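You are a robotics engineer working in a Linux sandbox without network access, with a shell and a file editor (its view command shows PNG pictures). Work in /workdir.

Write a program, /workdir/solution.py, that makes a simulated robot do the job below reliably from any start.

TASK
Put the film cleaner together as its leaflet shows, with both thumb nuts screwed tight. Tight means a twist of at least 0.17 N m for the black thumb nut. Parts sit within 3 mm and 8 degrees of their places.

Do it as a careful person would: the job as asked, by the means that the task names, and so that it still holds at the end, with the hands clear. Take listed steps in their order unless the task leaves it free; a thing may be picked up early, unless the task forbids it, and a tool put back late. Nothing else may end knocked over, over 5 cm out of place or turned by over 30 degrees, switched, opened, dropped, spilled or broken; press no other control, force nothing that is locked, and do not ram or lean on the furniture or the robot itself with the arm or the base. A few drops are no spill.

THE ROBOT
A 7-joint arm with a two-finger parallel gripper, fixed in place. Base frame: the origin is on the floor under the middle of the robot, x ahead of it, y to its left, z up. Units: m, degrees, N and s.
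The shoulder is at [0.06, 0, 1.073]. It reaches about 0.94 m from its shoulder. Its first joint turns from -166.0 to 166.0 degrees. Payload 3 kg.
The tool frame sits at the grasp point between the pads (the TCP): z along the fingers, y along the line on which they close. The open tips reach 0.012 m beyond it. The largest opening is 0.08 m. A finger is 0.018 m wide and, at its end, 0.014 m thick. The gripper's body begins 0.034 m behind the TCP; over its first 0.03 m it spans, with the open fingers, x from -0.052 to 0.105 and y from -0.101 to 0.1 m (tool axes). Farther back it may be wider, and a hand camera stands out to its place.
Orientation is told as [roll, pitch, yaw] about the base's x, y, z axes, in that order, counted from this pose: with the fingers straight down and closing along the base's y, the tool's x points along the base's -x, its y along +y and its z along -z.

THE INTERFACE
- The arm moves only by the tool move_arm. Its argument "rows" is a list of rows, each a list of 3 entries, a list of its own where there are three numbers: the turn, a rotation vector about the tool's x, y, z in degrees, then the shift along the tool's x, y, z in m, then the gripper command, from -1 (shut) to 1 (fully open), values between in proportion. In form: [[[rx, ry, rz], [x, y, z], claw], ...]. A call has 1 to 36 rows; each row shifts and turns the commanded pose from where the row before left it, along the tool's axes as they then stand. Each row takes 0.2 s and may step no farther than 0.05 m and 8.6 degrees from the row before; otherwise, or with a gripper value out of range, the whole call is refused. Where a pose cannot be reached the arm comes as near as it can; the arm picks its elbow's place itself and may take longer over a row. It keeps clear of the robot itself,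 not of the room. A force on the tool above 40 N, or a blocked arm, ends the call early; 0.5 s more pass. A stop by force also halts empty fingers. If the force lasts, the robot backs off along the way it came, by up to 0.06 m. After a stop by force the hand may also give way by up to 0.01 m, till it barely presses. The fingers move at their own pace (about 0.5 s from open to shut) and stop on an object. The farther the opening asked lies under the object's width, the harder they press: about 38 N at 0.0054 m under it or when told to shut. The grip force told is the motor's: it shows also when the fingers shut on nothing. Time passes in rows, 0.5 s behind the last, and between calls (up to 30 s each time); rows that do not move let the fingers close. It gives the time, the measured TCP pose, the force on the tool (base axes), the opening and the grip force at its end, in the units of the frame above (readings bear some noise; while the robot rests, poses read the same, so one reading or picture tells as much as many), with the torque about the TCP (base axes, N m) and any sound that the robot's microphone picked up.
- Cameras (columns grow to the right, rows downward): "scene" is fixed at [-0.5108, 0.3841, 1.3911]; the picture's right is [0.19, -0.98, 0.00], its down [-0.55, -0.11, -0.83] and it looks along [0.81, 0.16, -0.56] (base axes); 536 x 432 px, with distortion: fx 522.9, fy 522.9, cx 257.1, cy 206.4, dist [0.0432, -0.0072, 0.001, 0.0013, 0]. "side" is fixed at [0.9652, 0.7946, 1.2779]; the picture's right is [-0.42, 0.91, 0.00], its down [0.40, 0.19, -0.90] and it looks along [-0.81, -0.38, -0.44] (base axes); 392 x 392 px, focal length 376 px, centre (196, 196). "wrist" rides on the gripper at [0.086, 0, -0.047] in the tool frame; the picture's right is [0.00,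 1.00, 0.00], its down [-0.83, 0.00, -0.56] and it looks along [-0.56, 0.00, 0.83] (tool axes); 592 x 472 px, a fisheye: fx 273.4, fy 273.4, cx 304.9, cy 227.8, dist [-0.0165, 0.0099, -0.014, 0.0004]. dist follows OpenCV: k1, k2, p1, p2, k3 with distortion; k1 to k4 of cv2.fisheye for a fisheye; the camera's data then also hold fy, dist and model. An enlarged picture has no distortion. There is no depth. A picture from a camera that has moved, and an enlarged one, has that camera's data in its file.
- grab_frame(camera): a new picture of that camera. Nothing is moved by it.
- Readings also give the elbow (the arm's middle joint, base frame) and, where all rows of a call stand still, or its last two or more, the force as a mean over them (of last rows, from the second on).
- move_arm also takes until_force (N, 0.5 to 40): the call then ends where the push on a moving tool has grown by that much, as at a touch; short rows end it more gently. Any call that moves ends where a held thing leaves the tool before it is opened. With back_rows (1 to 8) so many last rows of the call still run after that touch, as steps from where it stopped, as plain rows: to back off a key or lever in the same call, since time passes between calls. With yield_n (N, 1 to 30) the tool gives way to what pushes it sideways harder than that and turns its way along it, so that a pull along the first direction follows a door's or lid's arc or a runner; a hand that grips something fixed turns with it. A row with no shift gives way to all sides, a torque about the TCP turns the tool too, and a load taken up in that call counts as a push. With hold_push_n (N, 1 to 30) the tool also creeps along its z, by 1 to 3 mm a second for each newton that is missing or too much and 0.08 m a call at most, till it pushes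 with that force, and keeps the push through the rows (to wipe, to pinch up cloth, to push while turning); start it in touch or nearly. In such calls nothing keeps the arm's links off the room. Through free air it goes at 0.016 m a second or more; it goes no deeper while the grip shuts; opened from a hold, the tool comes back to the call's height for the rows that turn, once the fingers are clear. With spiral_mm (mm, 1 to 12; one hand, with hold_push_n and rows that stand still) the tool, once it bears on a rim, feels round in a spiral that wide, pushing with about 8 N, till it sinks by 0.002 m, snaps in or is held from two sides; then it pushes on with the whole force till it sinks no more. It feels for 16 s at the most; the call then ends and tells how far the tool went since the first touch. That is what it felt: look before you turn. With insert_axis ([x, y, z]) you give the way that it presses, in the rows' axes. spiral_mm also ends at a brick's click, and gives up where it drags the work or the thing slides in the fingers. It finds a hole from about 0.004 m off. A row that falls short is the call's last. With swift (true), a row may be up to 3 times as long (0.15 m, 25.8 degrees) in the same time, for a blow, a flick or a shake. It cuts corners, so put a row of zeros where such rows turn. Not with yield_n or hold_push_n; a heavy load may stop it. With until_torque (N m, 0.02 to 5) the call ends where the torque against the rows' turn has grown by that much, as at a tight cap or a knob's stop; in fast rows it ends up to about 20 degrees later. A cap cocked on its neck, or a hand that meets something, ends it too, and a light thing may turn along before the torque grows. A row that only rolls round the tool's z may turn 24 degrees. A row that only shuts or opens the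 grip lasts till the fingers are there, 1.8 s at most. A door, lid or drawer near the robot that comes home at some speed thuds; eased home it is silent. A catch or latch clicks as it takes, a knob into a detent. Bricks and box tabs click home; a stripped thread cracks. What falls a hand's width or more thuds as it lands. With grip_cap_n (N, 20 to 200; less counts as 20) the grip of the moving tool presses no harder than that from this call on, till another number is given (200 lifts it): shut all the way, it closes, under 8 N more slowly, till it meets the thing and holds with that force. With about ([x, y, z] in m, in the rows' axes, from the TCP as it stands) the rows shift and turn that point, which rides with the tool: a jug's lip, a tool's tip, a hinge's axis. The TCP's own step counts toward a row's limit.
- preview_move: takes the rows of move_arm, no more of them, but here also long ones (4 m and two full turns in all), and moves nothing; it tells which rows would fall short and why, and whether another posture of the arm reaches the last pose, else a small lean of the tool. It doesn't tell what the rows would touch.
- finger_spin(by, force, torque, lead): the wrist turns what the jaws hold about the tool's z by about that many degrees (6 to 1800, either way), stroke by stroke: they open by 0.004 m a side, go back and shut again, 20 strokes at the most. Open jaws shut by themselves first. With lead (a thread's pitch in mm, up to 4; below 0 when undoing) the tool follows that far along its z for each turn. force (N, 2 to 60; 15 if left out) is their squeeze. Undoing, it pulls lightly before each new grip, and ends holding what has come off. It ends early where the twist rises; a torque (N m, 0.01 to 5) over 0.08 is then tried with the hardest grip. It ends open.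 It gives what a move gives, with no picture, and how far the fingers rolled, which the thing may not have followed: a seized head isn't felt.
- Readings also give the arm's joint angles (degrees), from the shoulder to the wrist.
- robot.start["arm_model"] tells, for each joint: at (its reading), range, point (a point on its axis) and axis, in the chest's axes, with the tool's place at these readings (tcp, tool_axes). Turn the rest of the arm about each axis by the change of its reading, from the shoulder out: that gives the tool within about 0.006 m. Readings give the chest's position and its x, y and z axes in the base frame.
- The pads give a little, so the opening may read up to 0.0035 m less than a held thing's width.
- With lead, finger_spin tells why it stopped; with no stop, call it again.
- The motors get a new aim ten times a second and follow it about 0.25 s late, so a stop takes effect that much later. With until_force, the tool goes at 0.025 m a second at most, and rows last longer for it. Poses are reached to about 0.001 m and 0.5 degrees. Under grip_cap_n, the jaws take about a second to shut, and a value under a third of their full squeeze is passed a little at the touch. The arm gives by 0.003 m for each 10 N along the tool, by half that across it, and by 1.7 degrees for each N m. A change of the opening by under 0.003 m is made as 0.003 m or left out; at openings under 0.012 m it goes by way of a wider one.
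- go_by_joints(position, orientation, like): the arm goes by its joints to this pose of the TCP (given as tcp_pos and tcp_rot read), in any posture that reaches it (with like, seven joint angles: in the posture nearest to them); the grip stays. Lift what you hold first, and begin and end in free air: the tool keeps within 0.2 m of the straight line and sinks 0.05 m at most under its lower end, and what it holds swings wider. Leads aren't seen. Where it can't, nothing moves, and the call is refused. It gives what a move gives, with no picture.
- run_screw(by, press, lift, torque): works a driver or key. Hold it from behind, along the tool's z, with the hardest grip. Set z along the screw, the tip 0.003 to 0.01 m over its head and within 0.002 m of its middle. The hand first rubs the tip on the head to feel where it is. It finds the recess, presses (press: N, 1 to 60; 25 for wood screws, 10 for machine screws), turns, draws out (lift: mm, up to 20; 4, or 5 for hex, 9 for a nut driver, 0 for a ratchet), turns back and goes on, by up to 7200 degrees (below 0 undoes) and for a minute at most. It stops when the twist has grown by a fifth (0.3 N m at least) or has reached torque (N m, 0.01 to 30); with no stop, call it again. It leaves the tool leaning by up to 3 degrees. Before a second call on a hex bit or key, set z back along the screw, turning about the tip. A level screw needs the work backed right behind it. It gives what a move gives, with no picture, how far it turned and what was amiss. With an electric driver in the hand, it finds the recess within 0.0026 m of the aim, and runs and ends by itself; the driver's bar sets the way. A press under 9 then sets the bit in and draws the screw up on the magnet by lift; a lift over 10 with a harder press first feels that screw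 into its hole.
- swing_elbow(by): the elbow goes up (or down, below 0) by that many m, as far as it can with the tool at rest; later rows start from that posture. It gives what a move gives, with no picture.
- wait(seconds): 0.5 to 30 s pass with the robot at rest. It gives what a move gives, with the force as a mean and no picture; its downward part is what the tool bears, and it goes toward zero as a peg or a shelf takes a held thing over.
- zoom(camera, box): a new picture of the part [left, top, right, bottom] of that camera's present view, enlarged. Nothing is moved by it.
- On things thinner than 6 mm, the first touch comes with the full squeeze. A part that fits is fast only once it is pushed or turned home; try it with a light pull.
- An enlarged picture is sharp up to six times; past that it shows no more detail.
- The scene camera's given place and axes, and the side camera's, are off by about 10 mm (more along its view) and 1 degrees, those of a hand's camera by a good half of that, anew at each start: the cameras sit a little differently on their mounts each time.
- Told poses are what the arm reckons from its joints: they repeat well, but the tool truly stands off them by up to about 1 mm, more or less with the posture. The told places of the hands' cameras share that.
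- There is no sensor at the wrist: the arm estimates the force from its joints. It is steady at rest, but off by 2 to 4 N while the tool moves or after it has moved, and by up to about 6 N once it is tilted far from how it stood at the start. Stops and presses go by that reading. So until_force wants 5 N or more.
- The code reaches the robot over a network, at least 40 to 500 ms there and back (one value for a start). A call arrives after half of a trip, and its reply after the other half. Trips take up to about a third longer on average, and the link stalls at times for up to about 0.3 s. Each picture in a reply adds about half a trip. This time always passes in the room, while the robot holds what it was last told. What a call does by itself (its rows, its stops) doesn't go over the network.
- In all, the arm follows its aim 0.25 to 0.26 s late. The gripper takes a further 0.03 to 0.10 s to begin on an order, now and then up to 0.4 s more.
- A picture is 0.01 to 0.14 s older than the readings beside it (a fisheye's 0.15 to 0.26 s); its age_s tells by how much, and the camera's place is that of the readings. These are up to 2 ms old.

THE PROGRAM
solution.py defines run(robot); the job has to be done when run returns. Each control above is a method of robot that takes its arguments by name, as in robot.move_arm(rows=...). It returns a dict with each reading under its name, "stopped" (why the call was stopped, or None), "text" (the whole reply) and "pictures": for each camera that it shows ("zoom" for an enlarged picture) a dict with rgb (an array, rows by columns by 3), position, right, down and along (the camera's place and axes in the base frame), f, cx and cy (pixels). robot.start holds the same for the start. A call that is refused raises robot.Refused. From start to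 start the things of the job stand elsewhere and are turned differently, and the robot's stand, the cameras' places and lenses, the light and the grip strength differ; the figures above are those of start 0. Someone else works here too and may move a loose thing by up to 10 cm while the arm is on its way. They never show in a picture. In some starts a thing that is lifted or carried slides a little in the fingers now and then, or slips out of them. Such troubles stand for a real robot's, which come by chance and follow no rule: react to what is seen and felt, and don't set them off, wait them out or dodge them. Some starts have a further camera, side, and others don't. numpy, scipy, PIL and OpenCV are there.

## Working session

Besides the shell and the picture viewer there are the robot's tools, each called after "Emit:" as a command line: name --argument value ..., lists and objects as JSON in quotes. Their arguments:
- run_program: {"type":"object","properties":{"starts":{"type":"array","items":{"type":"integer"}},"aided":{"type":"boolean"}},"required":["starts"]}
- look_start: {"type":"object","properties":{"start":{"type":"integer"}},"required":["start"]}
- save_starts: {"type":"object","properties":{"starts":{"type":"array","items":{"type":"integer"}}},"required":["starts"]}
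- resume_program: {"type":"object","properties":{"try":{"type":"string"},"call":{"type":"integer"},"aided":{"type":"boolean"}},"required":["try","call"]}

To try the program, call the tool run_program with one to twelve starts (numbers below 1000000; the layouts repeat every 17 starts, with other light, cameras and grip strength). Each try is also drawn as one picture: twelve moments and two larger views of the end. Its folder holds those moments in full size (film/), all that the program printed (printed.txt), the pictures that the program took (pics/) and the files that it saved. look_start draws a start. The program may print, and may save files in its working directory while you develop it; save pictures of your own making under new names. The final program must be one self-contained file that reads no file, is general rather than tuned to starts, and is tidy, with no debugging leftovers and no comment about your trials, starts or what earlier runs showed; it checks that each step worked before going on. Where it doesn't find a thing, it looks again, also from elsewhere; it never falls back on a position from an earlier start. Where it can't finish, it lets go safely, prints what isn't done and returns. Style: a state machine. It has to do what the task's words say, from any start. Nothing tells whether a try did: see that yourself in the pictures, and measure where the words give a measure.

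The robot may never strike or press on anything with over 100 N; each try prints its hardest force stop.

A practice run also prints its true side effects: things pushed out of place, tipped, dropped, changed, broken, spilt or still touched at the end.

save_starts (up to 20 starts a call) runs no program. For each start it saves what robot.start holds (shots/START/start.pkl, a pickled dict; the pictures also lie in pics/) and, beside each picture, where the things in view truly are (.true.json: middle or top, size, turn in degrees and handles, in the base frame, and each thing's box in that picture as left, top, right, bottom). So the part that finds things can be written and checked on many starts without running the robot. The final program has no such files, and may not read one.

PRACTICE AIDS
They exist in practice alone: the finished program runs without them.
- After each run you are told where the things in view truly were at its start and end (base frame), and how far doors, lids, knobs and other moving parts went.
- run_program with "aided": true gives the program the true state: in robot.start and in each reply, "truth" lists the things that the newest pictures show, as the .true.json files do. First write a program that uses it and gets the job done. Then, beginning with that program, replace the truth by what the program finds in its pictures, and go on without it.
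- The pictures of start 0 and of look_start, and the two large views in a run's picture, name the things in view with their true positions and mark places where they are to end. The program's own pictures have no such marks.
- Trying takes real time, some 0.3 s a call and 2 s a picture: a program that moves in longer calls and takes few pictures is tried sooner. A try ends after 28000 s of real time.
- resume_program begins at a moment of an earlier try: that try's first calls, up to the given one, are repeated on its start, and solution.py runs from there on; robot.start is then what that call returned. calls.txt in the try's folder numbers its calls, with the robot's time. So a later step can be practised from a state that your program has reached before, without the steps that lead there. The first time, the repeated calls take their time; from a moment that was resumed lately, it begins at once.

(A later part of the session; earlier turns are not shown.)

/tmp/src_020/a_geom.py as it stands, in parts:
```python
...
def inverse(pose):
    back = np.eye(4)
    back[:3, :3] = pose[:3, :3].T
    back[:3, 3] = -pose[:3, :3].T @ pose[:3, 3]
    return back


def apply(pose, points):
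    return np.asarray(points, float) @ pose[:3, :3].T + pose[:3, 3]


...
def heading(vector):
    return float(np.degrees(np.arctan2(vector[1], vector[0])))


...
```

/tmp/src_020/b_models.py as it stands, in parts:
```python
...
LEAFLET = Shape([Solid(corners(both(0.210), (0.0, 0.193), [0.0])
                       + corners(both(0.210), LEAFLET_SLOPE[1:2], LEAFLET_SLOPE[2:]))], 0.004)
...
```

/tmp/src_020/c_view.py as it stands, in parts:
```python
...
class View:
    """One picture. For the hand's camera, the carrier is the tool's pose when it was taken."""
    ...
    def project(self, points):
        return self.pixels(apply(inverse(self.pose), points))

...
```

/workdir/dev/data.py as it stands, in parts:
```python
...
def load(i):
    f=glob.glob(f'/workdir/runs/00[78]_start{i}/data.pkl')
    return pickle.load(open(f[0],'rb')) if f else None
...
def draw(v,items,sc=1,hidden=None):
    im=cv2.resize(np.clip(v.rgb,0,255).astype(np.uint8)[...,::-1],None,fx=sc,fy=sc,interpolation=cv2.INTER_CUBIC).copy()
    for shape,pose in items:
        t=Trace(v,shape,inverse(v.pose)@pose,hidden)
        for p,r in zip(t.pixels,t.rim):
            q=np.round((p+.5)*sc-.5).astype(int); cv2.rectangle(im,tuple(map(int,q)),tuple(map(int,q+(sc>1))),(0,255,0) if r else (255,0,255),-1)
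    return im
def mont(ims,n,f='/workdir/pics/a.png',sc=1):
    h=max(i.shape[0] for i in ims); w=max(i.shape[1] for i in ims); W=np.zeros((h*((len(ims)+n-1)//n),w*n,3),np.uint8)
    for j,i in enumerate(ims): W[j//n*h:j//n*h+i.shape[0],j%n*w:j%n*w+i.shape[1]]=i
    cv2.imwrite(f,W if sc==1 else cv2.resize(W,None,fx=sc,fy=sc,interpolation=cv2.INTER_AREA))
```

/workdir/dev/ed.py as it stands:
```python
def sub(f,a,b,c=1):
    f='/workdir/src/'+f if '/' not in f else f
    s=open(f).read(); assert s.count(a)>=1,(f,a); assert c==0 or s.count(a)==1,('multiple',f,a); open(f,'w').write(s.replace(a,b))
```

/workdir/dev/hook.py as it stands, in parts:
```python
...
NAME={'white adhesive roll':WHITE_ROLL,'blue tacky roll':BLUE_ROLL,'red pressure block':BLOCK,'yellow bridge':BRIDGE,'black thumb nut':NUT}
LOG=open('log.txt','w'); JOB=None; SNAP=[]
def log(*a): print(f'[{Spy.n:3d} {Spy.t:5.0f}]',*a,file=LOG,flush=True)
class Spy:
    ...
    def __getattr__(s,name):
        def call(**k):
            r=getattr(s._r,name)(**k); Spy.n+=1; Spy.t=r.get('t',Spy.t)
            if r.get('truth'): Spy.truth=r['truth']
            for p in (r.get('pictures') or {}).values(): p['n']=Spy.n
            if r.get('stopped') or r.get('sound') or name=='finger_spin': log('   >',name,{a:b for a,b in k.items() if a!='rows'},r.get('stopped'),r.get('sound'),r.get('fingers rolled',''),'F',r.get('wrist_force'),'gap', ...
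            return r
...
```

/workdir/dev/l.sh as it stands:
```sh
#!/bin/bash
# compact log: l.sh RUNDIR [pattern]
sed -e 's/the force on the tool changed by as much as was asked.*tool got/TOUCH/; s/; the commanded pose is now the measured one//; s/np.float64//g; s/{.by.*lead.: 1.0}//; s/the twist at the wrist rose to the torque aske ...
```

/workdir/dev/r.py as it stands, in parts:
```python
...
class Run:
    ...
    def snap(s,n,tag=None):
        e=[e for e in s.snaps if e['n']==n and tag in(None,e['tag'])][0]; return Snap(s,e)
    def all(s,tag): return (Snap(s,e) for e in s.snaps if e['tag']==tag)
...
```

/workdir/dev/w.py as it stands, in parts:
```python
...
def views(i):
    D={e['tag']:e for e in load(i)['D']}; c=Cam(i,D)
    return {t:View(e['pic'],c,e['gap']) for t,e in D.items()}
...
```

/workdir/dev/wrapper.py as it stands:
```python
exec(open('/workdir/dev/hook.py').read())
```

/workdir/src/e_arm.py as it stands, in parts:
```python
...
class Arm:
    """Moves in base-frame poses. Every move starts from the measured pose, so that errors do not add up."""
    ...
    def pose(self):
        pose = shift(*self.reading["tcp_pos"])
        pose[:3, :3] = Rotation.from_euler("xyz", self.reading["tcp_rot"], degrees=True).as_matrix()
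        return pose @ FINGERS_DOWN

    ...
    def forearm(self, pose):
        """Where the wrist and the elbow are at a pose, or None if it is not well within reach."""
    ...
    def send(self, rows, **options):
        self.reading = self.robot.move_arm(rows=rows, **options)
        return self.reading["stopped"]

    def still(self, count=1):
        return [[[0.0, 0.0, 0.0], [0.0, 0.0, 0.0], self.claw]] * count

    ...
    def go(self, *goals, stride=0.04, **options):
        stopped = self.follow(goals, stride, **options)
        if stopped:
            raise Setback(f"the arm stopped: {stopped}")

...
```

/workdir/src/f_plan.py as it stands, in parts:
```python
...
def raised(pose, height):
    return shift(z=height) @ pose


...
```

Emit:
run_program --starts '[27,21,30,32]'

```text
start 27: the program ran to its end; ended at 1518 s after 516 calls; force stops 0; side effects: none; picture: runs/020_start27/film.png
truly, at the start (base frame, m): white adhesive roll middle [0.332, 0.677, 0.756], turned -92.0 degrees; blue tacky roll middle [0.102, 0.655, 0.756], turned 169.0 degrees; blue tacky roll middle [0.369, 0.415, 0.751], turned 24.0 degrees; white adhesive roll middle [0.134, 0.568, 0.763], turned -91.0 degrees; red pressure block middle [0.492, 0.384, 0.752], turned 156.0 degrees; red pressure block middle [0.223, 0.739, 0.752], turned -17.0 degrees; yellow bridge middle [0.063, 0.666, 0.744], turned -118.0 degrees; black thumb nut middle [0.483, 0.482, 0.747], turned -162.0 degrees; black thumb nut middle [0.225, 0.695, 0.747], turned -160.0 degrees
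truly, at the end (base frame, m): white adhesive roll middle [0.15, 0.56, 0.84], turned 0.0 degrees; blue tacky roll middle [0.148, 0.56, 0.816], turned 180.0 degrees; blue tacky roll middle [0.149, 0.56, 0.794], turned 0.0 degrees; white adhesive roll middle [0.15, 0.56, 0.77], turned -180.0 degrees; red pressure block middle [0.212, 0.561, 0.856], turned 0.0 degrees; red pressure block middle [0.088, 0.561, 0.856], turned 0.0 degrees; yellow bridge middle [0.149, 0.56, 0.873], turned 180.0 degrees; black thumb nut middle [0.238, 0.56, 0.885], turned -72.0 degrees; black thumb nut middle [0.062, 0.56, 0.885], turned -75.0 degrees; purple blade fuse middle [-0.085, 0.448, 0.755], turned 0.0 degrees; purple blade fuse middle [-0.085, 0.482, 0.755], turned 0.0 degrees; purple blade fuse middle [-0.085, 0.414, 0.755], turned 0.0 degrees; green driver card middle [-0.072, 0.571, 0.766], turned 0.0 degrees; purple blade fuse middle [-0.085, 0.516, 0.755], turned 0.0 degrees; green driver card middle [-0.072, 0.605, 0.766], turned 0.0 degrees; blue pattern card middle [-0.072, 0.639, 0.766], turned 0.0 degrees
seat: the arm stopped: stopped in row 17: the held thing left the tool; the commanded pose is now the measured one
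grip: the pressure block is not seen in the fingers
The film cleaner is put together, and both thumb nuts are tight.

start 21: the program ran to its end; ended at 971 s after 527 calls; force stops 0; side effects: none; picture: runs/020_start21/film.png
truly, at the start (base frame, m): white adhesive roll middle [0.407, 0.624, 0.753], turned -15.0 degrees; blue tacky roll middle [0.43, 0.339, 0.753], turned -119.0 degrees; blue tacky roll middle [0.189, 0.533, 0.759], turned -8.0 degrees; white adhesive roll middle [0.41, 0.547, 0.762], turned 0.0 degrees; red pressure block middle [0.547, 0.722, 0.752], turned -126.0 degrees; red pressure block middle [0.539, 0.636, 0.752], turned 76.0 degrees; yellow bridge middle [0.171, 0.542, 0.744], turned 9.0 degrees; black thumb nut middle [0.572, 0.551, 0.747], turned 101.0 degrees; black thumb nut middle [0.527, 0.437, 0.747], turned 61.0 degrees; green driver card middle [-0.022, 0.505, 0.766], turned 0.0 degrees; green driver card middle [-0.022, 0.471, 0.766], turned 0.0 degrees; blue pattern card middle [-0.022, 0.539, 0.766], turned 0.0 degrees; green driver card middle [-0.022, 0.573, 0.766], turned 0.0 degrees; green driver card middle [-0.022, 0.607, 0.766], turned 0.0 degrees; purple blade fuse middle [-0.035, 0.416, 0.755], turned 0.0 degrees; purple blade fuse middle [-0.035, 0.382, 0.755], turned 0.0 degrees
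truly, at the end (base frame, m): white adhesive roll middle [0.201, 0.46, 0.84], turned 180.0 degrees; blue tacky roll middle [0.201, 0.46, 0.816], turned -180.0 degrees; blue tacky roll middle [0.2, 0.46, 0.794], turned 0.0 degrees; white adhesive roll middle [0.201, 0.46, 0.77], turned 0.0 degrees; red pressure block middle [0.175, 0.328, 0.752], turned -134.0 degrees; red pressure block middle [0.139, 0.461, 0.856], turned -180.0 degrees; yellow bridge middle [0.19, 0.603, 0.744], turned 9.0 degrees; black thumb nut middle [0.572, 0.551, 0.747], turned 101.0 degrees; black thumb nut middle [0.527, 0.437, 0.747], turned 61.0 degrees; purple blade fuse middle [-0.035, 0.348, 0.755], turned 0.0 degrees; purple blade fuse middle [-0.035, 0.314, 0.755], turned 0.0 degrees; purple blade fuse middle [-0.035, 0.382, 0.755], turned 0.0 degrees; green driver card middle [-0.022, 0.471, 0.766], turned 0.0 degrees; purple blade fuse middle [-0.035, 0.416, 0.755], turned 0.0 degrees; green driver card middle [-0.022, 0.505, 0.766], turned 0.0 degrees; blue pattern card middle [-0.022, 0.539, 0.766], turned 0.0 degrees
seat: the arm stopped: stopped in row 4: the held thing left the tool; the commanded pose is now the measured one
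set down: the arm stopped: stopped in row 5: the held thing left the tool; the commanded pose is now the measured one
approach: the bridge is not where it was
examine: the pressure block is not where it was
check seat: the pressure block is not in its place
check seat: the pressure block is not in its place
examine: the pressure block is not where it was
survey: the arm stopped: it fell short
recover: the arm stopped: it fell short
recover: the arm stopped: it fell short
recover: the arm stopped: it fell short
recover: the arm stopped: it fell short
recover: the arm stopped: it fell short
recover: the arm stopped: it fell short
recover: the arm stopped: it fell short
recover: the arm stopped: it fell short
survey: the arm stopped: it fell short
survey: the arm stopped: it fell short
survey: the arm stopped: it fell short
survey: the arm stopped: it fell short
survey: the arm stopped: it fell short
Not done: pressure block, bridge, thumb nut, thumb nut

start 30: the program ran to its end; ended at 1286 s after 565 calls; force stops 0; side effects: none; picture: runs/020_start30/film.png
truly, at the start (base frame, m): white adhesive roll middle [0.495, 0.207, 0.753], turned -166.0 degrees; blue tacky roll middle [0.44, 0.436, 0.755], turned 179.0 degrees; blue tacky roll middle [0.561, 0.481, 0.751], turned 137.0 degrees; white adhesive roll middle [0.74, 0.178, 0.756], turned -113.0 degrees; red pressure block middle [0.892, 0.226, 0.752], turned 95.0 degrees; red pressure block middle [0.567, 0.016, 0.752], turned 18.0 degrees; yellow bridge middle [0.494, 0.448, 0.744], turned -42.0 degrees; black thumb nut middle [0.6, 0.32, 0.747], turned 122.0 degrees; black thumb nut middle [0.511, 0.04, 0.747], turned -167.0 degrees
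truly, at the end (base frame, m): white adhesive roll middle [0.467, 0.324, 0.77], turned -45.0 degrees; blue tacky roll middle [0.466, 0.326, 0.794], turned 135.0 degrees; blue tacky roll middle [0.467, 0.325, 0.816], turned 135.0 degrees; white adhesive roll middle [0.467, 0.325, 0.84], turned -45.0 degrees; red pressure block middle [0.51, 0.28, 0.856], turned 135.0 degrees; red pressure block middle [0.423, 0.368, 0.856], turned 135.0 degrees; yellow bridge middle [0.466, 0.325, 0.873], turned -45.0 degrees; black thumb nut middle [0.529, 0.263, 0.885], turned -29.0 degrees; black thumb nut middle [0.404, 0.387, 0.885], turned -142.0 degrees; blue pattern card middle [0.366, 0.538, 0.766], turned -45.0 degrees; green driver card middle [0.341, 0.514, 0.766], turned -45.0 degrees; green driver card middle [0.317, 0.49, 0.766], turned -45.0 degrees; green driver card middle [0.39, 0.562, 0.766], turned -45.0 degrees; green driver card middle [0.414, 0.586, 0.766], turned -45.0 degrees; purple blade fuse middle [0.269, 0.46, 0.755], turned -45.0 degrees; purple blade fuse middle [0.245, 0.436, 0.755], turned -45.0 degrees
shove: the hand met something on its way to the blue roll
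shove: the hand met something on its way to the blue roll
shove: the hand met something on its way to the blue roll
approach: the pressure block is not where it was
The film cleaner is put together, and both thumb nuts are tight.

start 32: the program ran to its end; ended at 1237 s after 477 calls; force stops 0; side effects: none; picture: runs/020_start32/film.png
truly, at the start (base frame, m): white adhesive roll middle [0.045, 0.651, 0.758], turned -60.0 degrees; blue tacky roll middle [0.331, 0.452, 0.753], turned 62.0 degrees; blue tacky roll middle [0.414, 0.707, 0.751], turned 165.0 degrees; white adhesive roll middle [0.43, 0.447, 0.753], turned -92.0 degrees; red pressure block middle [0.499, 0.497, 0.752], turned 93.0 degrees; red pressure block middle [0.471, 0.619, 0.752], turned -154.0 degrees; yellow bridge middle [0.056, 0.702, 0.744], turned 1.0 degrees; black thumb nut middle [0.088, 0.468, 0.747], turned -7.0 degrees; black thumb nut middle [0.398, 0.551, 0.747], turned 108.0 degrees
truly, at the end (base frame, m): white adhesive roll middle [0.101, 0.56, 0.84], turned 0.0 degrees; blue tacky roll middle [0.101, 0.56, 0.816], turned -180.0 degrees; blue tacky roll middle [0.1, 0.56, 0.794], turned -180.0 degrees; white adhesive roll middle [0.101, 0.56, 0.77], turned 0.0 degrees; red pressure block middle [0.163, 0.559, 0.856], turned 180.0 degrees; red pressure block middle [0.038, 0.559, 0.856], turned 0.0 degrees; yellow bridge middle [0.1, 0.56, 0.873], turned 180.0 degrees; black thumb nut middle [0.012, 0.56, 0.885], turned 57.0 degrees; black thumb nut middle [0.188, 0.56, 0.885], turned 50.0 degrees; film cleaner leaflet middle [0.208, 0.858, 0.873], turned 2.0 degrees; green driver card middle [-0.122, 0.673, 0.766], turned 0.0 degrees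; blue pattern card middle [-0.122, 0.639, 0.766], turned 0.0 degrees; green driver card middle [-0.122, 0.707, 0.766], turned 0.0 degrees; green driver card middle [-0.122, 0.605, 0.766], turned 0.0 degrees; green driver card middle [-0.122, 0.571, 0.766], turned 0.0 degrees; purple blade fuse middle [-0.135, 0.516, 0.755], turned 0.0 degrees
approach: the pressure block is not where it was
The film cleaner is put together, and both thumb nuts are tight.
```

View /workdir/runs/020_start21/film.png

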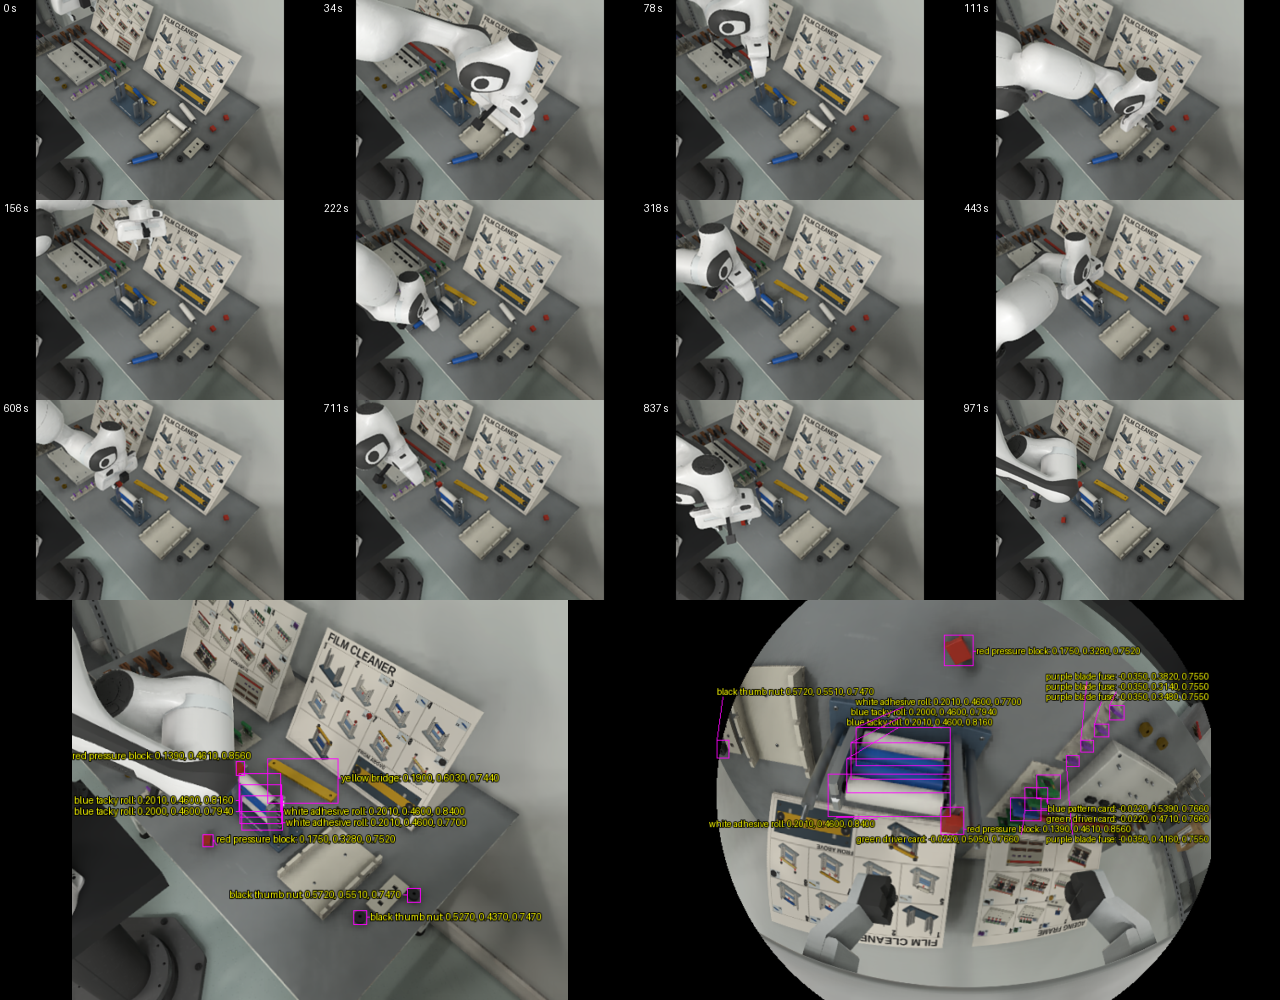

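```bash
cd /workdir && ls runs/020_start21 runs/020_start21/film; sed -n '1,3p' runs/020_start21/calls.txt; tail -75 runs/020_start21/calls.txt | cut -c1-150
```

```text
runs/020_start21:
calls.txt
film
film.png
pics
printed.txt
solution.py

runs/020_start21/film:
00_0s.png
01_34s.png
02_78s.png
03_111s.png
04_156s.png
05_222s.png
06_318s.png
07_443s.png
08_608s.png
09_711s.png
10_837s.png
11_971s.png
1 0.1 s grab_frame
2 0.4 s grab_frame
3 0.6 s grab_frame
453 863.8 s move_arm
454 864.8 s move_arm
455 865.7 s move_arm
456 867.1 s move_arm
457 868.4 s move_arm
458 869.6 s move_arm
459 872.7 s move_arm
460 872.9 s grab_frame
461 875.8 s move_arm
462 876.0 s grab_frame
463 878.9 s move_arm
464 879.0 s grab_frame
465 881.4 s move_arm
466 881.5 s grab_frame
467 891.8 s move_arm
468 892.0 s zoom
469 898.8 s move_arm
470 898.9 s zoom
471 902.2 s move_arm
472 910.4 s move_arm
473 911.5 s move_arm
474 911.6 s zoom
475 913.4 s move_arm
476 913.5 s zoom
477 916.4 s move_arm
478 917.5 s move_arm
479 918.3 s move_arm
480 918.5 s zoom
481 920.9 s move_arm
482 926.8 s move_arm
483 927.0 s zoom
484 928.4 s move_arm
485 930.0 s move_arm
486 931.5 s move_arm
487 932.5 s move_arm
488 933.4 s move_arm
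489 934.9 s move_arm
490 936.1 s move_arm
491 937.4 s move_arm
492 939.7 s move_arm
493 940.5 s move_arm
494 941.4 s move_arm
495 942.3 s move_arm
496 943.1 s move_arm
497 944.0 s move_arm
498 944.9 s move_arm
499 945.7 s move_arm
500 946.6 s move_arm
501 947.5 s move_arm
502 948.3 s move_arm
503 949.2 s move_arm
504 950.0 s move_arm
505 950.9 s move_arm
506 951.8 s move_arm
507 952.6 s move_arm
508 953.5 s move_arm
509 954.3 s move_arm
510 955.6 s move_arm
511 956.6 s move_arm
512 957.4 s move_arm
513 958.3 s move_arm
514 959.4 s move_arm
515 960.2 s move_arm
516 961.1 s move_arm
517 961.9 s move_arm
518 962.8 s move_arm
519 963.7 s move_arm
520 964.5 s move_arm
521 965.4 s move_arm
522 966.4 s move_arm
523 967.2 s move_arm
524 968.1 s move_arm
525 968.9 s move_arm
526 969.8 s move_arm
527 970.6 s move_arm
```

```bash
cd /workdir && python3 - <<'EOF'
exec(open('/workdir/dev/ed.py').read())
sub('/workdir/dev/hook.py','''            if r.get('truth'):''','''            if 'joint angles' in r and name not in('zoom','grab_frame'): print(Spy.n,name,np.array(r['joint angles']),'elbow',np.array(r['elbow'])*1000,'tcp',np.array(r['tcp_pos'])*1000,np.array(r['tcp_rot']),file=JL,flush=True)
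            if r.get('truth'):''')
sub('/workdir/dev/hook.py',"LOG=open('log.txt','w');","LOG=open('log.txt','w'); JL=open('joints.txt','w');")
EOF
python3 - <<'EOF'
import pickle
s=pickle.load(open('/workdir/shots/4/start.pkl','rb')); print([k for k in s]); print(s['arm_model'])
EOF
cp solution.py /tmp/solution_020.py; cp dev/wrapper.py solution.py
```

```text
['stopped', 'text', 't', 'tcp_pos', 'tcp_rot', 'wrist_force', 'torque', 'finger_gap', 'grip_force', 'joint angles', 'elbow', 'chest position', 'chest axes', 'pictures', 'arm_model']
{'at': [75.49, -12.38, 29.78, 120.15, 6.49, 70.79, 102.56], 'range': [[-164.0, 164.0], [-99.0, 99.0], [-164.0, 164.0], [6.0, 174.0], [-164.0, 164.0], [-33.0, 179.0], [-209.0, 119.0]], 'point': [[0.06, 0.0, 0.0], [0.06, 0.0, 0.0], [0.043, -0.0656, 0.3087], [0.0209, 0.0124, 0.324], [-0.0729, 0.3906, 0.2748], [-0.0729, 0.3906, 0.2748], [-0.092, 0.4764, 0.1677]], 'axis': [[0.0, 0.0, 1.0], [-0.9681, 0.2505, 0.0], [-0.0537, -0.2076, 0.9767], [-0.9618, -0.2523, -0.1065], [-0.2052, 0.9215, -0.3298], [-0.9761, -0.2173, 0.0002], [0.0, -0.0007, -1.0]], 'slides': [False, False, False, False, False, False, False], 'tcp': [-0.092, 0.4763, 0.0677], 'tool_axes': [[-1.0, 0.0002, 0.0], [0.0002, 1.0, -0.0007], [0.0, -0.0007, -1.0]]}
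```

Emit:
run_program --starts '[21,30]' --aided true

```text
start 21: the program ran to its end; ended at 1221 s after 481 calls; force stops 0; side effects: none; picture: runs/021_start21/film.png
truly, at the start (base frame, m): white adhesive roll middle [0.407, 0.624, 0.753], turned -15.0 degrees; blue tacky roll middle [0.43, 0.339, 0.753], turned -119.0 degrees; blue tacky roll middle [0.189, 0.533, 0.759], turned -8.0 degrees; white adhesive roll middle [0.41, 0.547, 0.762], turned 0.0 degrees; red pressure block middle [0.547, 0.722, 0.752], turned -126.0 degrees; red pressure block middle [0.539, 0.636, 0.752], turned 76.0 degrees; yellow bridge middle [0.171, 0.542, 0.744], turned 9.0 degrees; black thumb nut middle [0.572, 0.551, 0.747], turned 101.0 degrees; black thumb nut middle [0.527, 0.437, 0.747], turned 61.0 degrees; green driver card middle [-0.022, 0.505, 0.766], turned 0.0 degrees; green driver card middle [-0.022, 0.471, 0.766], turned 0.0 degrees; blue pattern card middle [-0.022, 0.539, 0.766], turned 0.0 degrees; green driver card middle [-0.022, 0.573, 0.766], turned 0.0 degrees; green driver card middle [-0.022, 0.607, 0.766], turned 0.0 degrees; purple blade fuse middle [-0.035, 0.416, 0.755], turned 0.0 degrees; purple blade fuse middle [-0.035, 0.382, 0.755], turned 0.0 degrees
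truly, at the end (base frame, m): white adhesive roll middle [0.199, 0.46, 0.84], turned 0.0 degrees; blue tacky roll middle [0.2, 0.46, 0.816], turned 0.0 degrees; blue tacky roll middle [0.2, 0.46, 0.794], turned 0.0 degrees; white adhesive roll middle [0.201, 0.46, 0.77], turned 0.0 degrees; red pressure block middle [0.261, 0.461, 0.856], turned 0.0 degrees; red pressure block middle [0.139, 0.459, 0.856], turned 180.0 degrees; yellow bridge middle [0.2, 0.461, 0.873], turned -180.0 degrees; black thumb nut middle [0.288, 0.46, 0.885], turned 159.0 degrees; black thumb nut middle [0.112, 0.46, 0.885], turned 151.0 degrees; green driver card middle [-0.022, 0.471, 0.766], turned 0.0 degrees; green driver card middle [-0.022, 0.505, 0.766], turned 0.0 degrees; blue pattern card middle [-0.022, 0.539, 0.766], turned 0.0 degrees; green driver card middle [-0.022, 0.573, 0.766], turned 0.0 degrees; purple blade fuse middle [-0.035, 0.416, 0.755], turned 0.0 degrees; purple blade fuse middle [-0.035, 0.382, 0.755], turned 0.0 degrees; green driver card middle [-0.022, 0.607, 0.766], turned 0.0 degrees
The film cleaner is put together, and both thumb nuts are tight.

start 30: the program ran to its end; ended at 1216 s after 515 calls; force stops 0; side effects: none; picture: runs/021_start30/film.png
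truly, at the start (base frame, m): white adhesive roll middle [0.495, 0.207, 0.753], turned -166.0 degrees; blue tacky roll middle [0.44, 0.436, 0.755], turned 179.0 degrees; blue tacky roll middle [0.561, 0.481, 0.751], turned 137.0 degrees; white adhesive roll middle [0.74, 0.178, 0.756], turned -113.0 degrees; red pressure block middle [0.892, 0.226, 0.752], turned 95.0 degrees; red pressure block middle [0.567, 0.016, 0.752], turned 18.0 degrees; yellow bridge middle [0.494, 0.448, 0.744], turned -42.0 degrees; black thumb nut middle [0.6, 0.32, 0.747], turned 122.0 degrees; black thumb nut middle [0.511, 0.04, 0.747], turned -167.0 degrees
truly, at the end (base frame, m): white adhesive roll middle [0.467, 0.324, 0.77], turned -45.0 degrees; blue tacky roll middle [0.466, 0.326, 0.794], turned 135.0 degrees; blue tacky roll middle [0.467, 0.325, 0.816], turned -45.0 degrees; white adhesive roll middle [0.467, 0.325, 0.84], turned -45.0 degrees; red pressure block middle [0.51, 0.281, 0.856], turned -45.0 degrees; red pressure block middle [0.423, 0.368, 0.856], turned 135.0 degrees; yellow bridge middle [0.466, 0.325, 0.873], turned -45.0 degrees; black thumb nut middle [0.529, 0.263, 0.885], turned -24.0 degrees; black thumb nut middle [0.404, 0.387, 0.885], turned -26.0 degrees; green driver card middle [0.341, 0.514, 0.766], turned -45.0 degrees; blue pattern card middle [0.366, 0.538, 0.766], turned -45.0 degrees; green driver card middle [0.317, 0.49, 0.766], turned -45.0 degrees; green driver card middle [0.39, 0.562, 0.766], turned -45.0 degrees; green driver card middle [0.414, 0.586, 0.766], turned -45.0 degrees; purple blade fuse middle [0.269, 0.46, 0.755], turned -45.0 degrees; purple blade fuse middle [0.245, 0.436, 0.755], turned -45.0 degrees
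grip: the hand met something on its way to the blue roll
shove: the hand met something on its way to the blue roll
The film cleaner is put together, and both thumb nuts are tight.
```

```bash
cd /workdir && cat > dev/jplot.py <<'EOF'
import sys,re,numpy as np,cv2
ims=[]
for d in sys.argv[1:]:
    J=np.array([[float(v) for v in re.findall(r'-?\d+\.?\d*',l)] for l in open(d+'/joints.txt')])
    im=np.full((300,1400,3),255,np.uint8)
    for a in range(-150,151,50): cv2.line(im,(0,150-int(a*.8)),(1400,150-int(a*.8)),(220,220,220)); cv2.putText(im,str(a),(0,150-int(a*.8)),0,.35,(0,0,0))
    for n in range(0,700,50): cv2.putText(im,str(n),(30+n*2,295),0,.35,(0,0,0))
    for k,c in ((2,(0,160,0)),(3,(0,0,255)),(5,(255,0,0)),(6,(0,180,220))):
        cv2.polylines(im,[np.c_[30+J[:,0]*2,150-J[:,k]*.8].astype(np.int32)],False,c)
    cv2.polylines(im,[np.c_[30+J[:,0]*2,150-(J[:,10]-1400)*.4].astype(np.int32)],False,(0,0,0))
    cv2.putText(im,d[-12:]+' J2 green J3 red J5 blue J6 yellow elbow z black',(40,15),0,.5,(0,0,0)); ims.append(im)
    print(d,'min',J[:,1:8].min(0),'max',J[:,1:8].max(0),'elbow z',J[:,10].min())
cv2.imwrite('/workdir/pics/a.png',np.vstack(ims))
EOF
python3 dev/jplot.py runs/021_start21 runs/021_start30; dev/l.sh runs/021_start30 . 210 | grep -B6 -A12 "met something" | head -60
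```

```text
runs/021_start21 min [ -85.9  -44.7  -50.8   26.2 -105.6   -7.9 -209.2] max [128.3  94.4 146.7 168.6 119.5 105.1 109. ] elbow z 994.0
runs/021_start30 min [-156.6  -92.4  -13.7   23.5  -90.6  -10.6 -201.2] max [ 54.2  68.6 149.7 166.3  86.4 111.2 116.8] elbow z 998.1
[ 88 148] seat blue 0.91 off [-1.1 0.1 -0.2] askew 0.3 ERR [ 0.1 1.3 -0.3] dyaw -0.0 ttilt 170
[ 97 160] found 7 in 4 views 2.2s: blue [-43 176 13] | white [298 88 16] | yellow [-67 105 9] | red [ 289 -149 12] | red [371 229 13] | black [ 232 -170 7] | black [98 90 9]
[ 97 160] task blue seats=True cost 3.4 play 16 w 22 hold [-21.3 2.0 7.9] tool [-22.5 175.0 22.1] z[ -7.1 22.5 -97.2] cam 3 3.4s
[101 171] near 0.95 moved [ 1.1 0.7 -0.1] 1.7 ERR [1.0 1.3 1.5] dyaw 0.3 ttilt 6
[103 173] near 0.91 moved [ 0.7 1.0 -1.0] 2.2 ERR [0.6 1.5 0.6] dyaw 0.4 ttilt 6
[104 176] > move_arm {'until_force': 9} stopped in row 11: TOUCH F [1.1, 0.2, 0.4] gap 0.0378 tcp [-21.4 176.6 24.0]
[104 176] !! Setback('the hand met something on its way to the blue roll')
[115 194] found 7 in 4 views 1.8s: blue [-44 177 11] | white [298 88 16] | yellow [-68 106 4] | red [ 289 -149 13] | red [371 229 14] | black [98 90 8] | black [ 232 -171 8]
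[115 194] task blue seats=False cost 0.2 play 0 w 0 hold [ 0.0 24.0 3.5] tool [-44.8 200.9 14.5] z[ 0.0 0.0 -100.0] cam -88 SHOVE [ 1.6 -44.0 0.0] 4.6s
[119 206] near 0.85 moved [0.7 0.3 0.2] 0.2 ERR [ 0.2 1.5 -0.4] dyaw 0.4 ttilt 6
[121 208] near 0.87 moved [ 0.7 -0.4 -0.0] 0.2 ERR [ 0.2 0.8 -0.6] dyaw 0.3 ttilt 6
[122 212] > move_arm {'until_force': 8} stopped in row 11: TOUCH F [0.4, 0.1, 0.6] gap 0.0 tcp [-43.4 201.6 20.8]
[122 212] !! Setback('the hand met something on its way to the blue roll')
[133 228] found 7 in 4 views 2.3s: blue [-44 176 15] | white [297 89 16] | yellow [-68 106 7] | red [ 289 -148 12] | red [371 230 12] | black [97 90 9] | black [ 233 -171 7]
[133 228] task blue seats=True cost 3.7 play 16 w 22 hold [-32.0 2.0 8.0] tool [-12.3 175.3 22.7] z[ -0.1 22.9 -97.4] cam -178 3.9s
[137 242] near 0.77 moved [ 0.6 0.3 -0.9] 0.6 ERR [-0.4 0.8 2.1] dyaw 0.2 ttilt 6
[139 243] near 0.85 moved [ 0.8 0.4 -1.9] 2.2 ERR [-0.2 0.9 1.1] dyaw 0.8 ttilt 6
[143 249] held 0.86 moved [ 1.4 -0.3 2.7] rot [ 0.0 -2.0 -1.1] gap 0.0206 25.7 ERR [-0.5 0.7 -1.2] dyaw -0.5 ttilt 5
[146 259] held 0.84 moved [ 0.3 -1.7 -0.0] rot [-0.0 -0.6 0.1] gap 0.0206 25.0 ERR [ 1.4 0.8 -1.5] dyaw -0.4 ttilt 21
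[146 259] frame 0.77 [ 0.8 0.3 -0.0] rot [-0.0 0.0 -0.0]
[149 265] lowered, 0.9 above; err [-0.1 -0.2 0.9] [ 0.2 0.0 -0.1] F [-0.1 0.4 -0.3] [-33.3 3.6 89.8] z[ 4.4 -48.5 -87.3] cam 0
[158 280] frame 0.88 [-0.1 -0.0 0.1] rot [0.0 0.0 0.1]
[158 280] seat blue 0.87 off [ 0.4 -0.2 -0.7] askew 0.1 ERR [ 0.1 0.9 -0.2] dyaw 0.2 ttilt 16
[167 292] found 6 in 4 views 1.7s: white [298 88 16] | yellow [-67 106 4] | red [ 289 -149 13] | red [372 230 11] | black [98 90 9] | black [ 233 -170 8]
[167 292] task white seats=True cost 2.6 play 5 w 26 hold [-32.0 0.0 2.7] tool [309.7 59.1 21.4] z[ 2.1 -6.9 -99.7] cam -68 1.5s
```

View /workdir/pics/a.png

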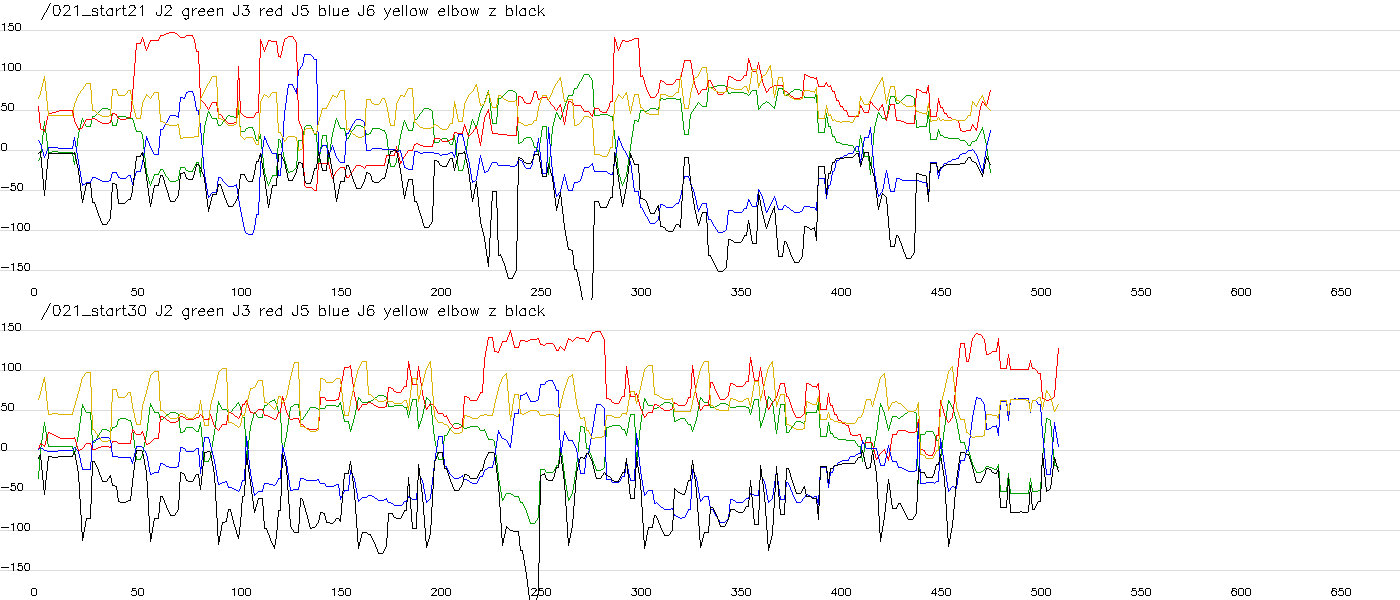

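```bash
cd /workdir && export OMP_NUM_THREADS=1 OPENBLAS_NUM_THREADS=1 && grep -h "leaflet" runs/021_start30/log.txt runs/019_start13/log.txt; cat > /tmp/t1.py <<'EOF'
exec(open('/workdir/dev/r.py').read())
R=Run('021_start30'); s=next(R.all('survey'))
for e in R.snaps:
    for t in e['truth'] or []:
        if 'leaflet' in t['name']: print(t['name'],apply(inverse(s.frame),t['centre'])*1000,t['yaw']-heading(s.frame[:3,0]),t.get('size'))
    if any('film cleaner leaflet' in t['name'] for t in e['truth'] or []): break
print((inverse(s.frame)@s.leaflet)[:3,3]*1000)
ims=[draw(v,[(LEAFLET,s.leaflet)]) for v in s.views[2:]]
s2=R.snap(121,'near'); s3=R.snap(103,'near')
ims+=[draw(v,[(LEAFLET,s.leaflet)]) for v in s2.views+s3.views]
mont(ims,3,sc=.8)
EOF
python3 /tmp/t1.py; grep -E "^(102|104|120|122) " runs/021_start30/joints.txt
```

```text
[ 29    37]   leaflet 0.73 [ 95.7 214.2   0.0] yaw -0.5 xz 0.0 tilt 0.0 0.7s
[ 29    37]   leaflet 0.74 [ 96.4 214.0   0.0] yaw -0.5 xz -0.0 tilt 0.0 0.9s
film cleaner leaflet [ 95.4 311.2 133.6] -0.08894721394947425 [0.42, 0.193, 0.265]
[ 95.7 214.2   0.0]
102 move_arm [  0.5  53.7  43.0 101.2 -49.3  31.8 -70.0] elbow [ 350.2   58.9 1210.9] tcp [572.3 455.1 805.0] [-13.4  -5.2 138.9]
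104 move_arm [  4.3  59.1  39.3  96.6 -51.3  28.7 -69.1] elbow [ 358.9   75.1 1180.0] tcp [577.2 466.2 763.4] [-14.3  -5.5 138.8]
120 move_arm [ 14.1  60.1  40.4  80.6 -43.3  55.2  18.0] elbow [ 343.1  126.1 1175.8] tcp [578.0 499.8 799.4] [-0.1  0.0 47.3]
122 move_arm [ 15.6  63.5  37.7  79.5 -44.7  51.2  18.6] elbow [ 347.0  133.0 1155.0] tcp [579.3 499.4 760.2] [-0.3 -1.0 47.2]
```

View /workdir/pics/a.png

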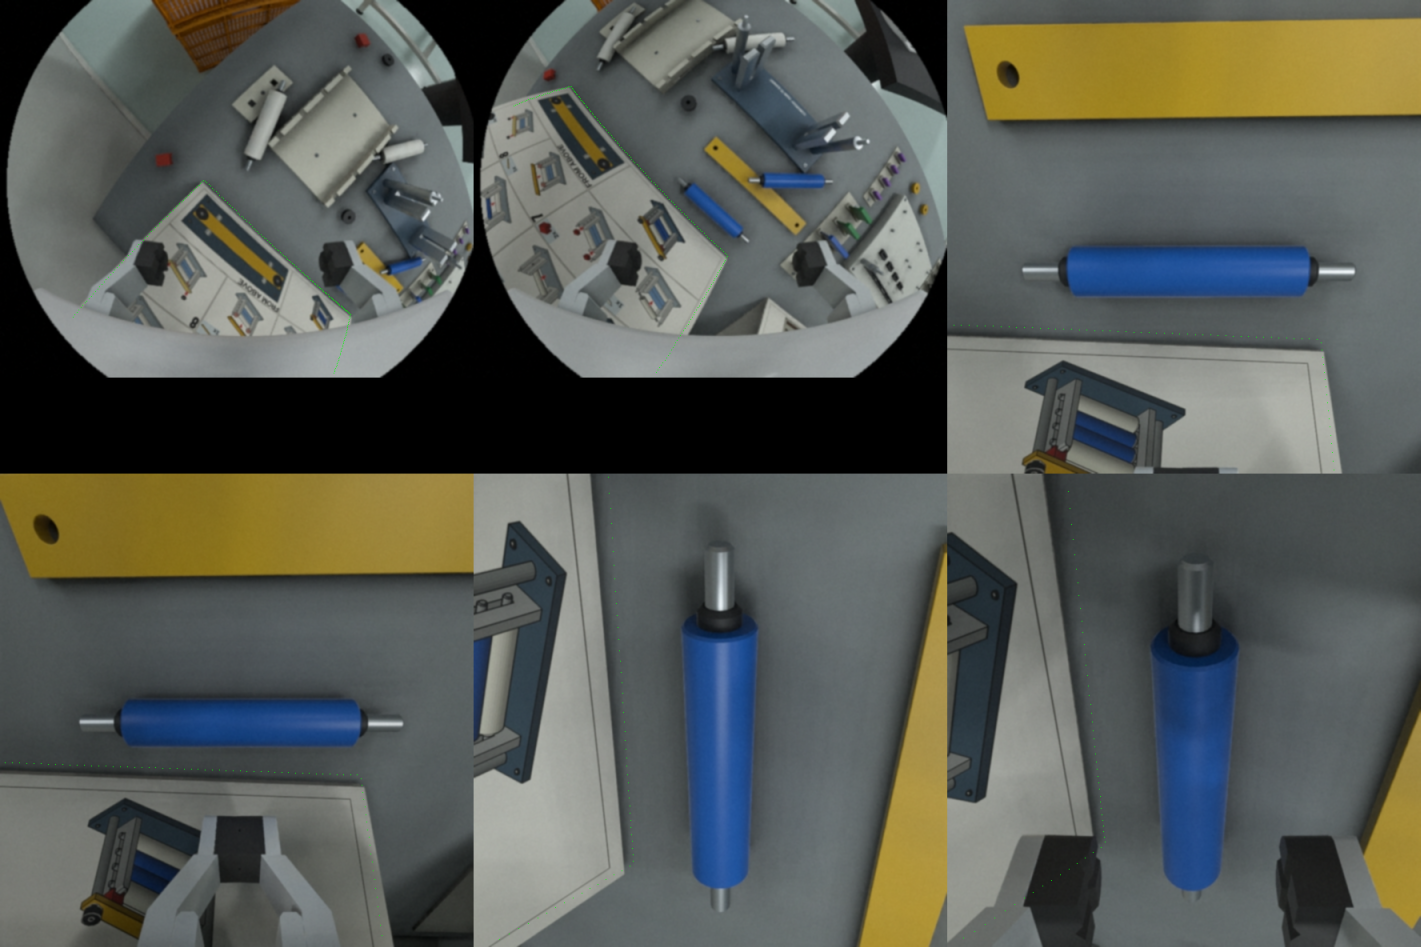

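```bash
cd /workdir && cat > solution.py <<'EOF'
import glob,pickle
for _f in sorted(glob.glob('/workdir/src/*.py')): exec(compile(open(_f).read(),_f,'exec'))
np.set_printoptions(precision=2,suppress=True,linewidth=200,floatmode='fixed')
def run(robot):
    F=pickle.load(open('/workdir/runs/021_start30/snap.pkl','rb'))[0]['frame']; R=F[:3,:3].T
    a=Arm.__new__(Arm); st=pickle.load(open('/workdir/shots/13/start.pkl','rb'))
    class Rb: start=st
    a=Arm(Rb); a.robot=robot; a.reading=robot.wait(seconds=.5); a.claw=-1.
    def show(t): r=a.reading; print(t,apply(inverse(F),a.pose[:3,3])*1000,np.array(r['tcp_rot']),'F',R@a.force,'T',R@r['torque'],np.array(r['joint angles']).round(),np.array(r['elbow']).round(2),r['t'],r['stopped'])
    show('start')
    goal=a.pose.copy(); goal[:3,3]=apply(F,[-.0441,.2005,.03]); a.go(goal,stride=.005); show('30')
    for z in range(28,13,-2):
        a.send([[[0,0,0],[0,0,.002],-1.]]+a.still(2)); show(z)
        if np.linalg.norm(a.force)>18: break
    p=robot.grab_frame(camera='scene')['pictures']['scene']; v=View(p); c=v.project(a.pose[:3,3]+[0,0,.08])
    robot.zoom(camera='scene',box=[int(c[0]-70),int(c[1]-70),int(c[0]+70),int(c[1]+70)])
    if 'side' in robot.start.get('pictures',{}) or True:
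        try:
            p=robot.grab_frame(camera='side')['pictures']['side']; v=View(p); c=v.project(a.pose[:3,3]+[0,0,.08])
            robot.zoom(camera='side',box=[int(c[0]-80),int(c[1]-80),int(c[0]+80),int(c[1]+80)])
        except Exception as e: print(e)
    a.go(raised(a.pose,.05)); show('up')
    a.reading=robot.swing_elbow(by=.3); show('swing'); print(a.reading['text'][:300])
    a.reading=robot.swing_elbow(by=.3); show('swing'); print(a.reading['text'][:300])
    print(a.forearm(a.pose))
    a.go(raised(a.pose,.25)); show('high')
    a.reading=robot.go_by_joints(position=a.reading['tcp_pos'],orientation=a.reading['tcp_rot'],like=[45,20,0,100,0,55,0]); show('joints'); print(a.reading['text'][:300])
EOF
```

```text
(no output)
```

Emit:
resume_program --try "021_start30" --call 121

```text
start 30: the program ran to its end; ended at 230 s after 19 calls; force stops 0; side effects: none; picture: runs/022_start30/film.png
truly, at the start (base frame, m): white adhesive roll middle [0.495, 0.207, 0.753], turned -166.0 degrees; blue tacky roll middle [0.44, 0.436, 0.755], turned 179.0 degrees; blue tacky roll middle [0.561, 0.481, 0.751], turned 137.0 degrees; white adhesive roll middle [0.74, 0.178, 0.756], turned -113.0 degrees; red pressure block middle [0.892, 0.226, 0.752], turned 95.0 degrees; red pressure block middle [0.567, 0.016, 0.752], turned 18.0 degrees; yellow bridge middle [0.494, 0.448, 0.744], turned -42.0 degrees; black thumb nut middle [0.6, 0.32, 0.747], turned 122.0 degrees; black thumb nut middle [0.511, 0.04, 0.747], turned -167.0 degrees
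truly, at the end (base frame, m): white adhesive roll middle [0.467, 0.324, 0.77], turned -45.0 degrees; blue tacky roll middle [0.466, 0.326, 0.794], turned 135.0 degrees; blue tacky roll middle [0.561, 0.481, 0.751], turned 137.0 degrees; white adhesive roll middle [0.74, 0.178, 0.756], turned -113.0 degrees; red pressure block middle [0.892, 0.226, 0.752], turned 95.0 degrees; red pressure block middle [0.567, 0.016, 0.752], turned 18.0 degrees; yellow bridge middle [0.494, 0.448, 0.744], turned -42.0 degrees; black thumb nut middle [0.6, 0.32, 0.747], turned 122.0 degrees; black thumb nut middle [0.511, 0.04, 0.747], turned -167.0 degrees; film cleaner leaflet middle [0.756, 0.48, 0.873], turned -45.0 degrees; green driver card middle [0.414, 0.586, 0.766], turned -45.0 degrees; green driver card middle [0.39, 0.562, 0.766], turned -45.0 degrees; blue pattern card middle [0.366, 0.538, 0.766], turned -45.0 degrees; green driver card middle [0.341, 0.514, 0.766], turned -45.0 degrees; green driver card middle [0.317, 0.49, 0.766], turned -45.0 degrees; purple blade fuse middle [0.269, 0.46, 0.755], turned -45.0 degrees
.00  18.00] [0.35 0.13 1.16] 216.9 None
20 [-43.31 201.71  21.69] [-0.20 -0.60 47.20] F [-0.43 -0.99  4.00] T [ 0.22 -0.09 -0.15] [ 16.00  64.00  38.00  79.00 -45.00  52.00  18.00] [0.35 0.13 1.15] 218.2 None
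18 [-43.60 201.57  20.09] [-0.20 -0.80 47.20] F [-0.50 -1.91  5.00] T [ 0.28 -0.11 -0.16] [ 16.00  64.00  38.00  79.00 -45.00  52.00  19.00] [0.35 0.13 1.15] 219.4 None
16 [-43.53 202.07  19.59] [-0.20 -1.10 47.20] F [-0.36 -2.90  6.80] T [ 0.42 -0.17 -0.13] [ 16.00  64.00  38.00  79.00 -45.00  51.00  19.00] [0.35 0.13 1.15] 220.7 None
14 [-43.24 201.78  18.59] [-0.30 -1.30 47.30] F [-0.50 -3.46  8.40] T [ 0.49 -0.16 -0.06] [ 16.00  64.00  38.00  80.00 -45.00  51.00  19.00] [0.35 0.13 1.15] 221.9 None
up [-43.31 202.42  64.19] [-0.10  0.00 47.30] F [-0.14  0.85 -0.10] T [-0.02  0.05 -0.12] [ 14.00  60.00  41.00  80.00 -44.00  56.00  18.00] [0.34 0.12 1.18] 224.0 None
swing [-43.67 202.77  64.29] [ 0.00 -0.10 47.30] F [ 0.21  0.64 -0.20] T [ 0.12  0.04 -0.08] [38.00 51.00  7.00 82.00 -8.00 47.00  1.00] [0.29 0.19 1.21] 225.7 None
t: 225.7
tcp_pos: [0.5799, 0.5004, 0.8037]
tcp_rot: [0.0, -0.1, 47.3]
wrist_force: [0.6, 0.3, -0.2]
torque: [0.11, -0.06, -0.08]
finger_gap: 0.0
grip_force: 18.6
joint angles: [38.1, 50.6, 7.3, 82.4, -7.6, 47.4, 0.7]
elbow: [0.2858, 0.1909, 1.21]
out of reach, approached as far as the arm can: row 1
swing [-43.53 202.63  63.99] [-0.10  0.00 47.30] F [ 0.21  0.78 -0.20] T [ 0.11  0.03 -0.07] [38.00 51.00  7.00 82.00 -8.00 47.00  1.00] [0.29 0.19 1.21] 226.6 None
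t: 226.6
tcp_pos: [0.5799, 0.5002, 0.8034]
tcp_rot: [-0.1, 0.0, 47.3]
wrist_force: [0.7, 0.4, -0.2]
torque: [0.1, -0.06, -0.07]
finger_gap: 0.0
grip_force: 18.6
joint angles: [38.1, 50.7, 7.3, 82.4, -7.8, 47.4, 0.8]
elbow: [0.2869, 0.1908, 1.21]
out of reach, approached as far as the arm can: row 1

(array([0.52, 0.44, 1.01]), array([0.27, 0.21, 1.21]))
high [-42.54 201.92 313.79] [-0.10 -0.10 47.30] F [ 0.35 -0.35  0.40] T [ 0.10  0.03 -0.20] [37.00 33.00 10.00 74.00 -6.00 73.00 -1.00] [0.24 0.16 1.29] 228.9 None
joints [-42.32 201.85 313.39] [ 0.00 -0.10 47.20] F [0.42 0.28 0.40] T [-0.01  0.08 -0.08] [42.00 33.00  2.00 74.00 -1.00 73.00 -3.00] [0.24 0.16 1.29] 229.9 None
t: 229.9
tcp_pos: [0.5802, 0.4988, 1.0528]
tcp_rot: [0.0, -0.1, 47.2]
wrist_force: [0.5, -0.1, 0.4]
torque: [0.05, 0.06, -0.08]
finger_gap: 0.0
grip_force: 19.1
joint angles: [42.5, 33.0, 1.8, 74.0, -1.0, 72.9, -2.9]
elbow: [0.236, 0.165, 1.293]
chest position: [0.0, -0.0, 1.0731]
chest axes: [[1.0,
```

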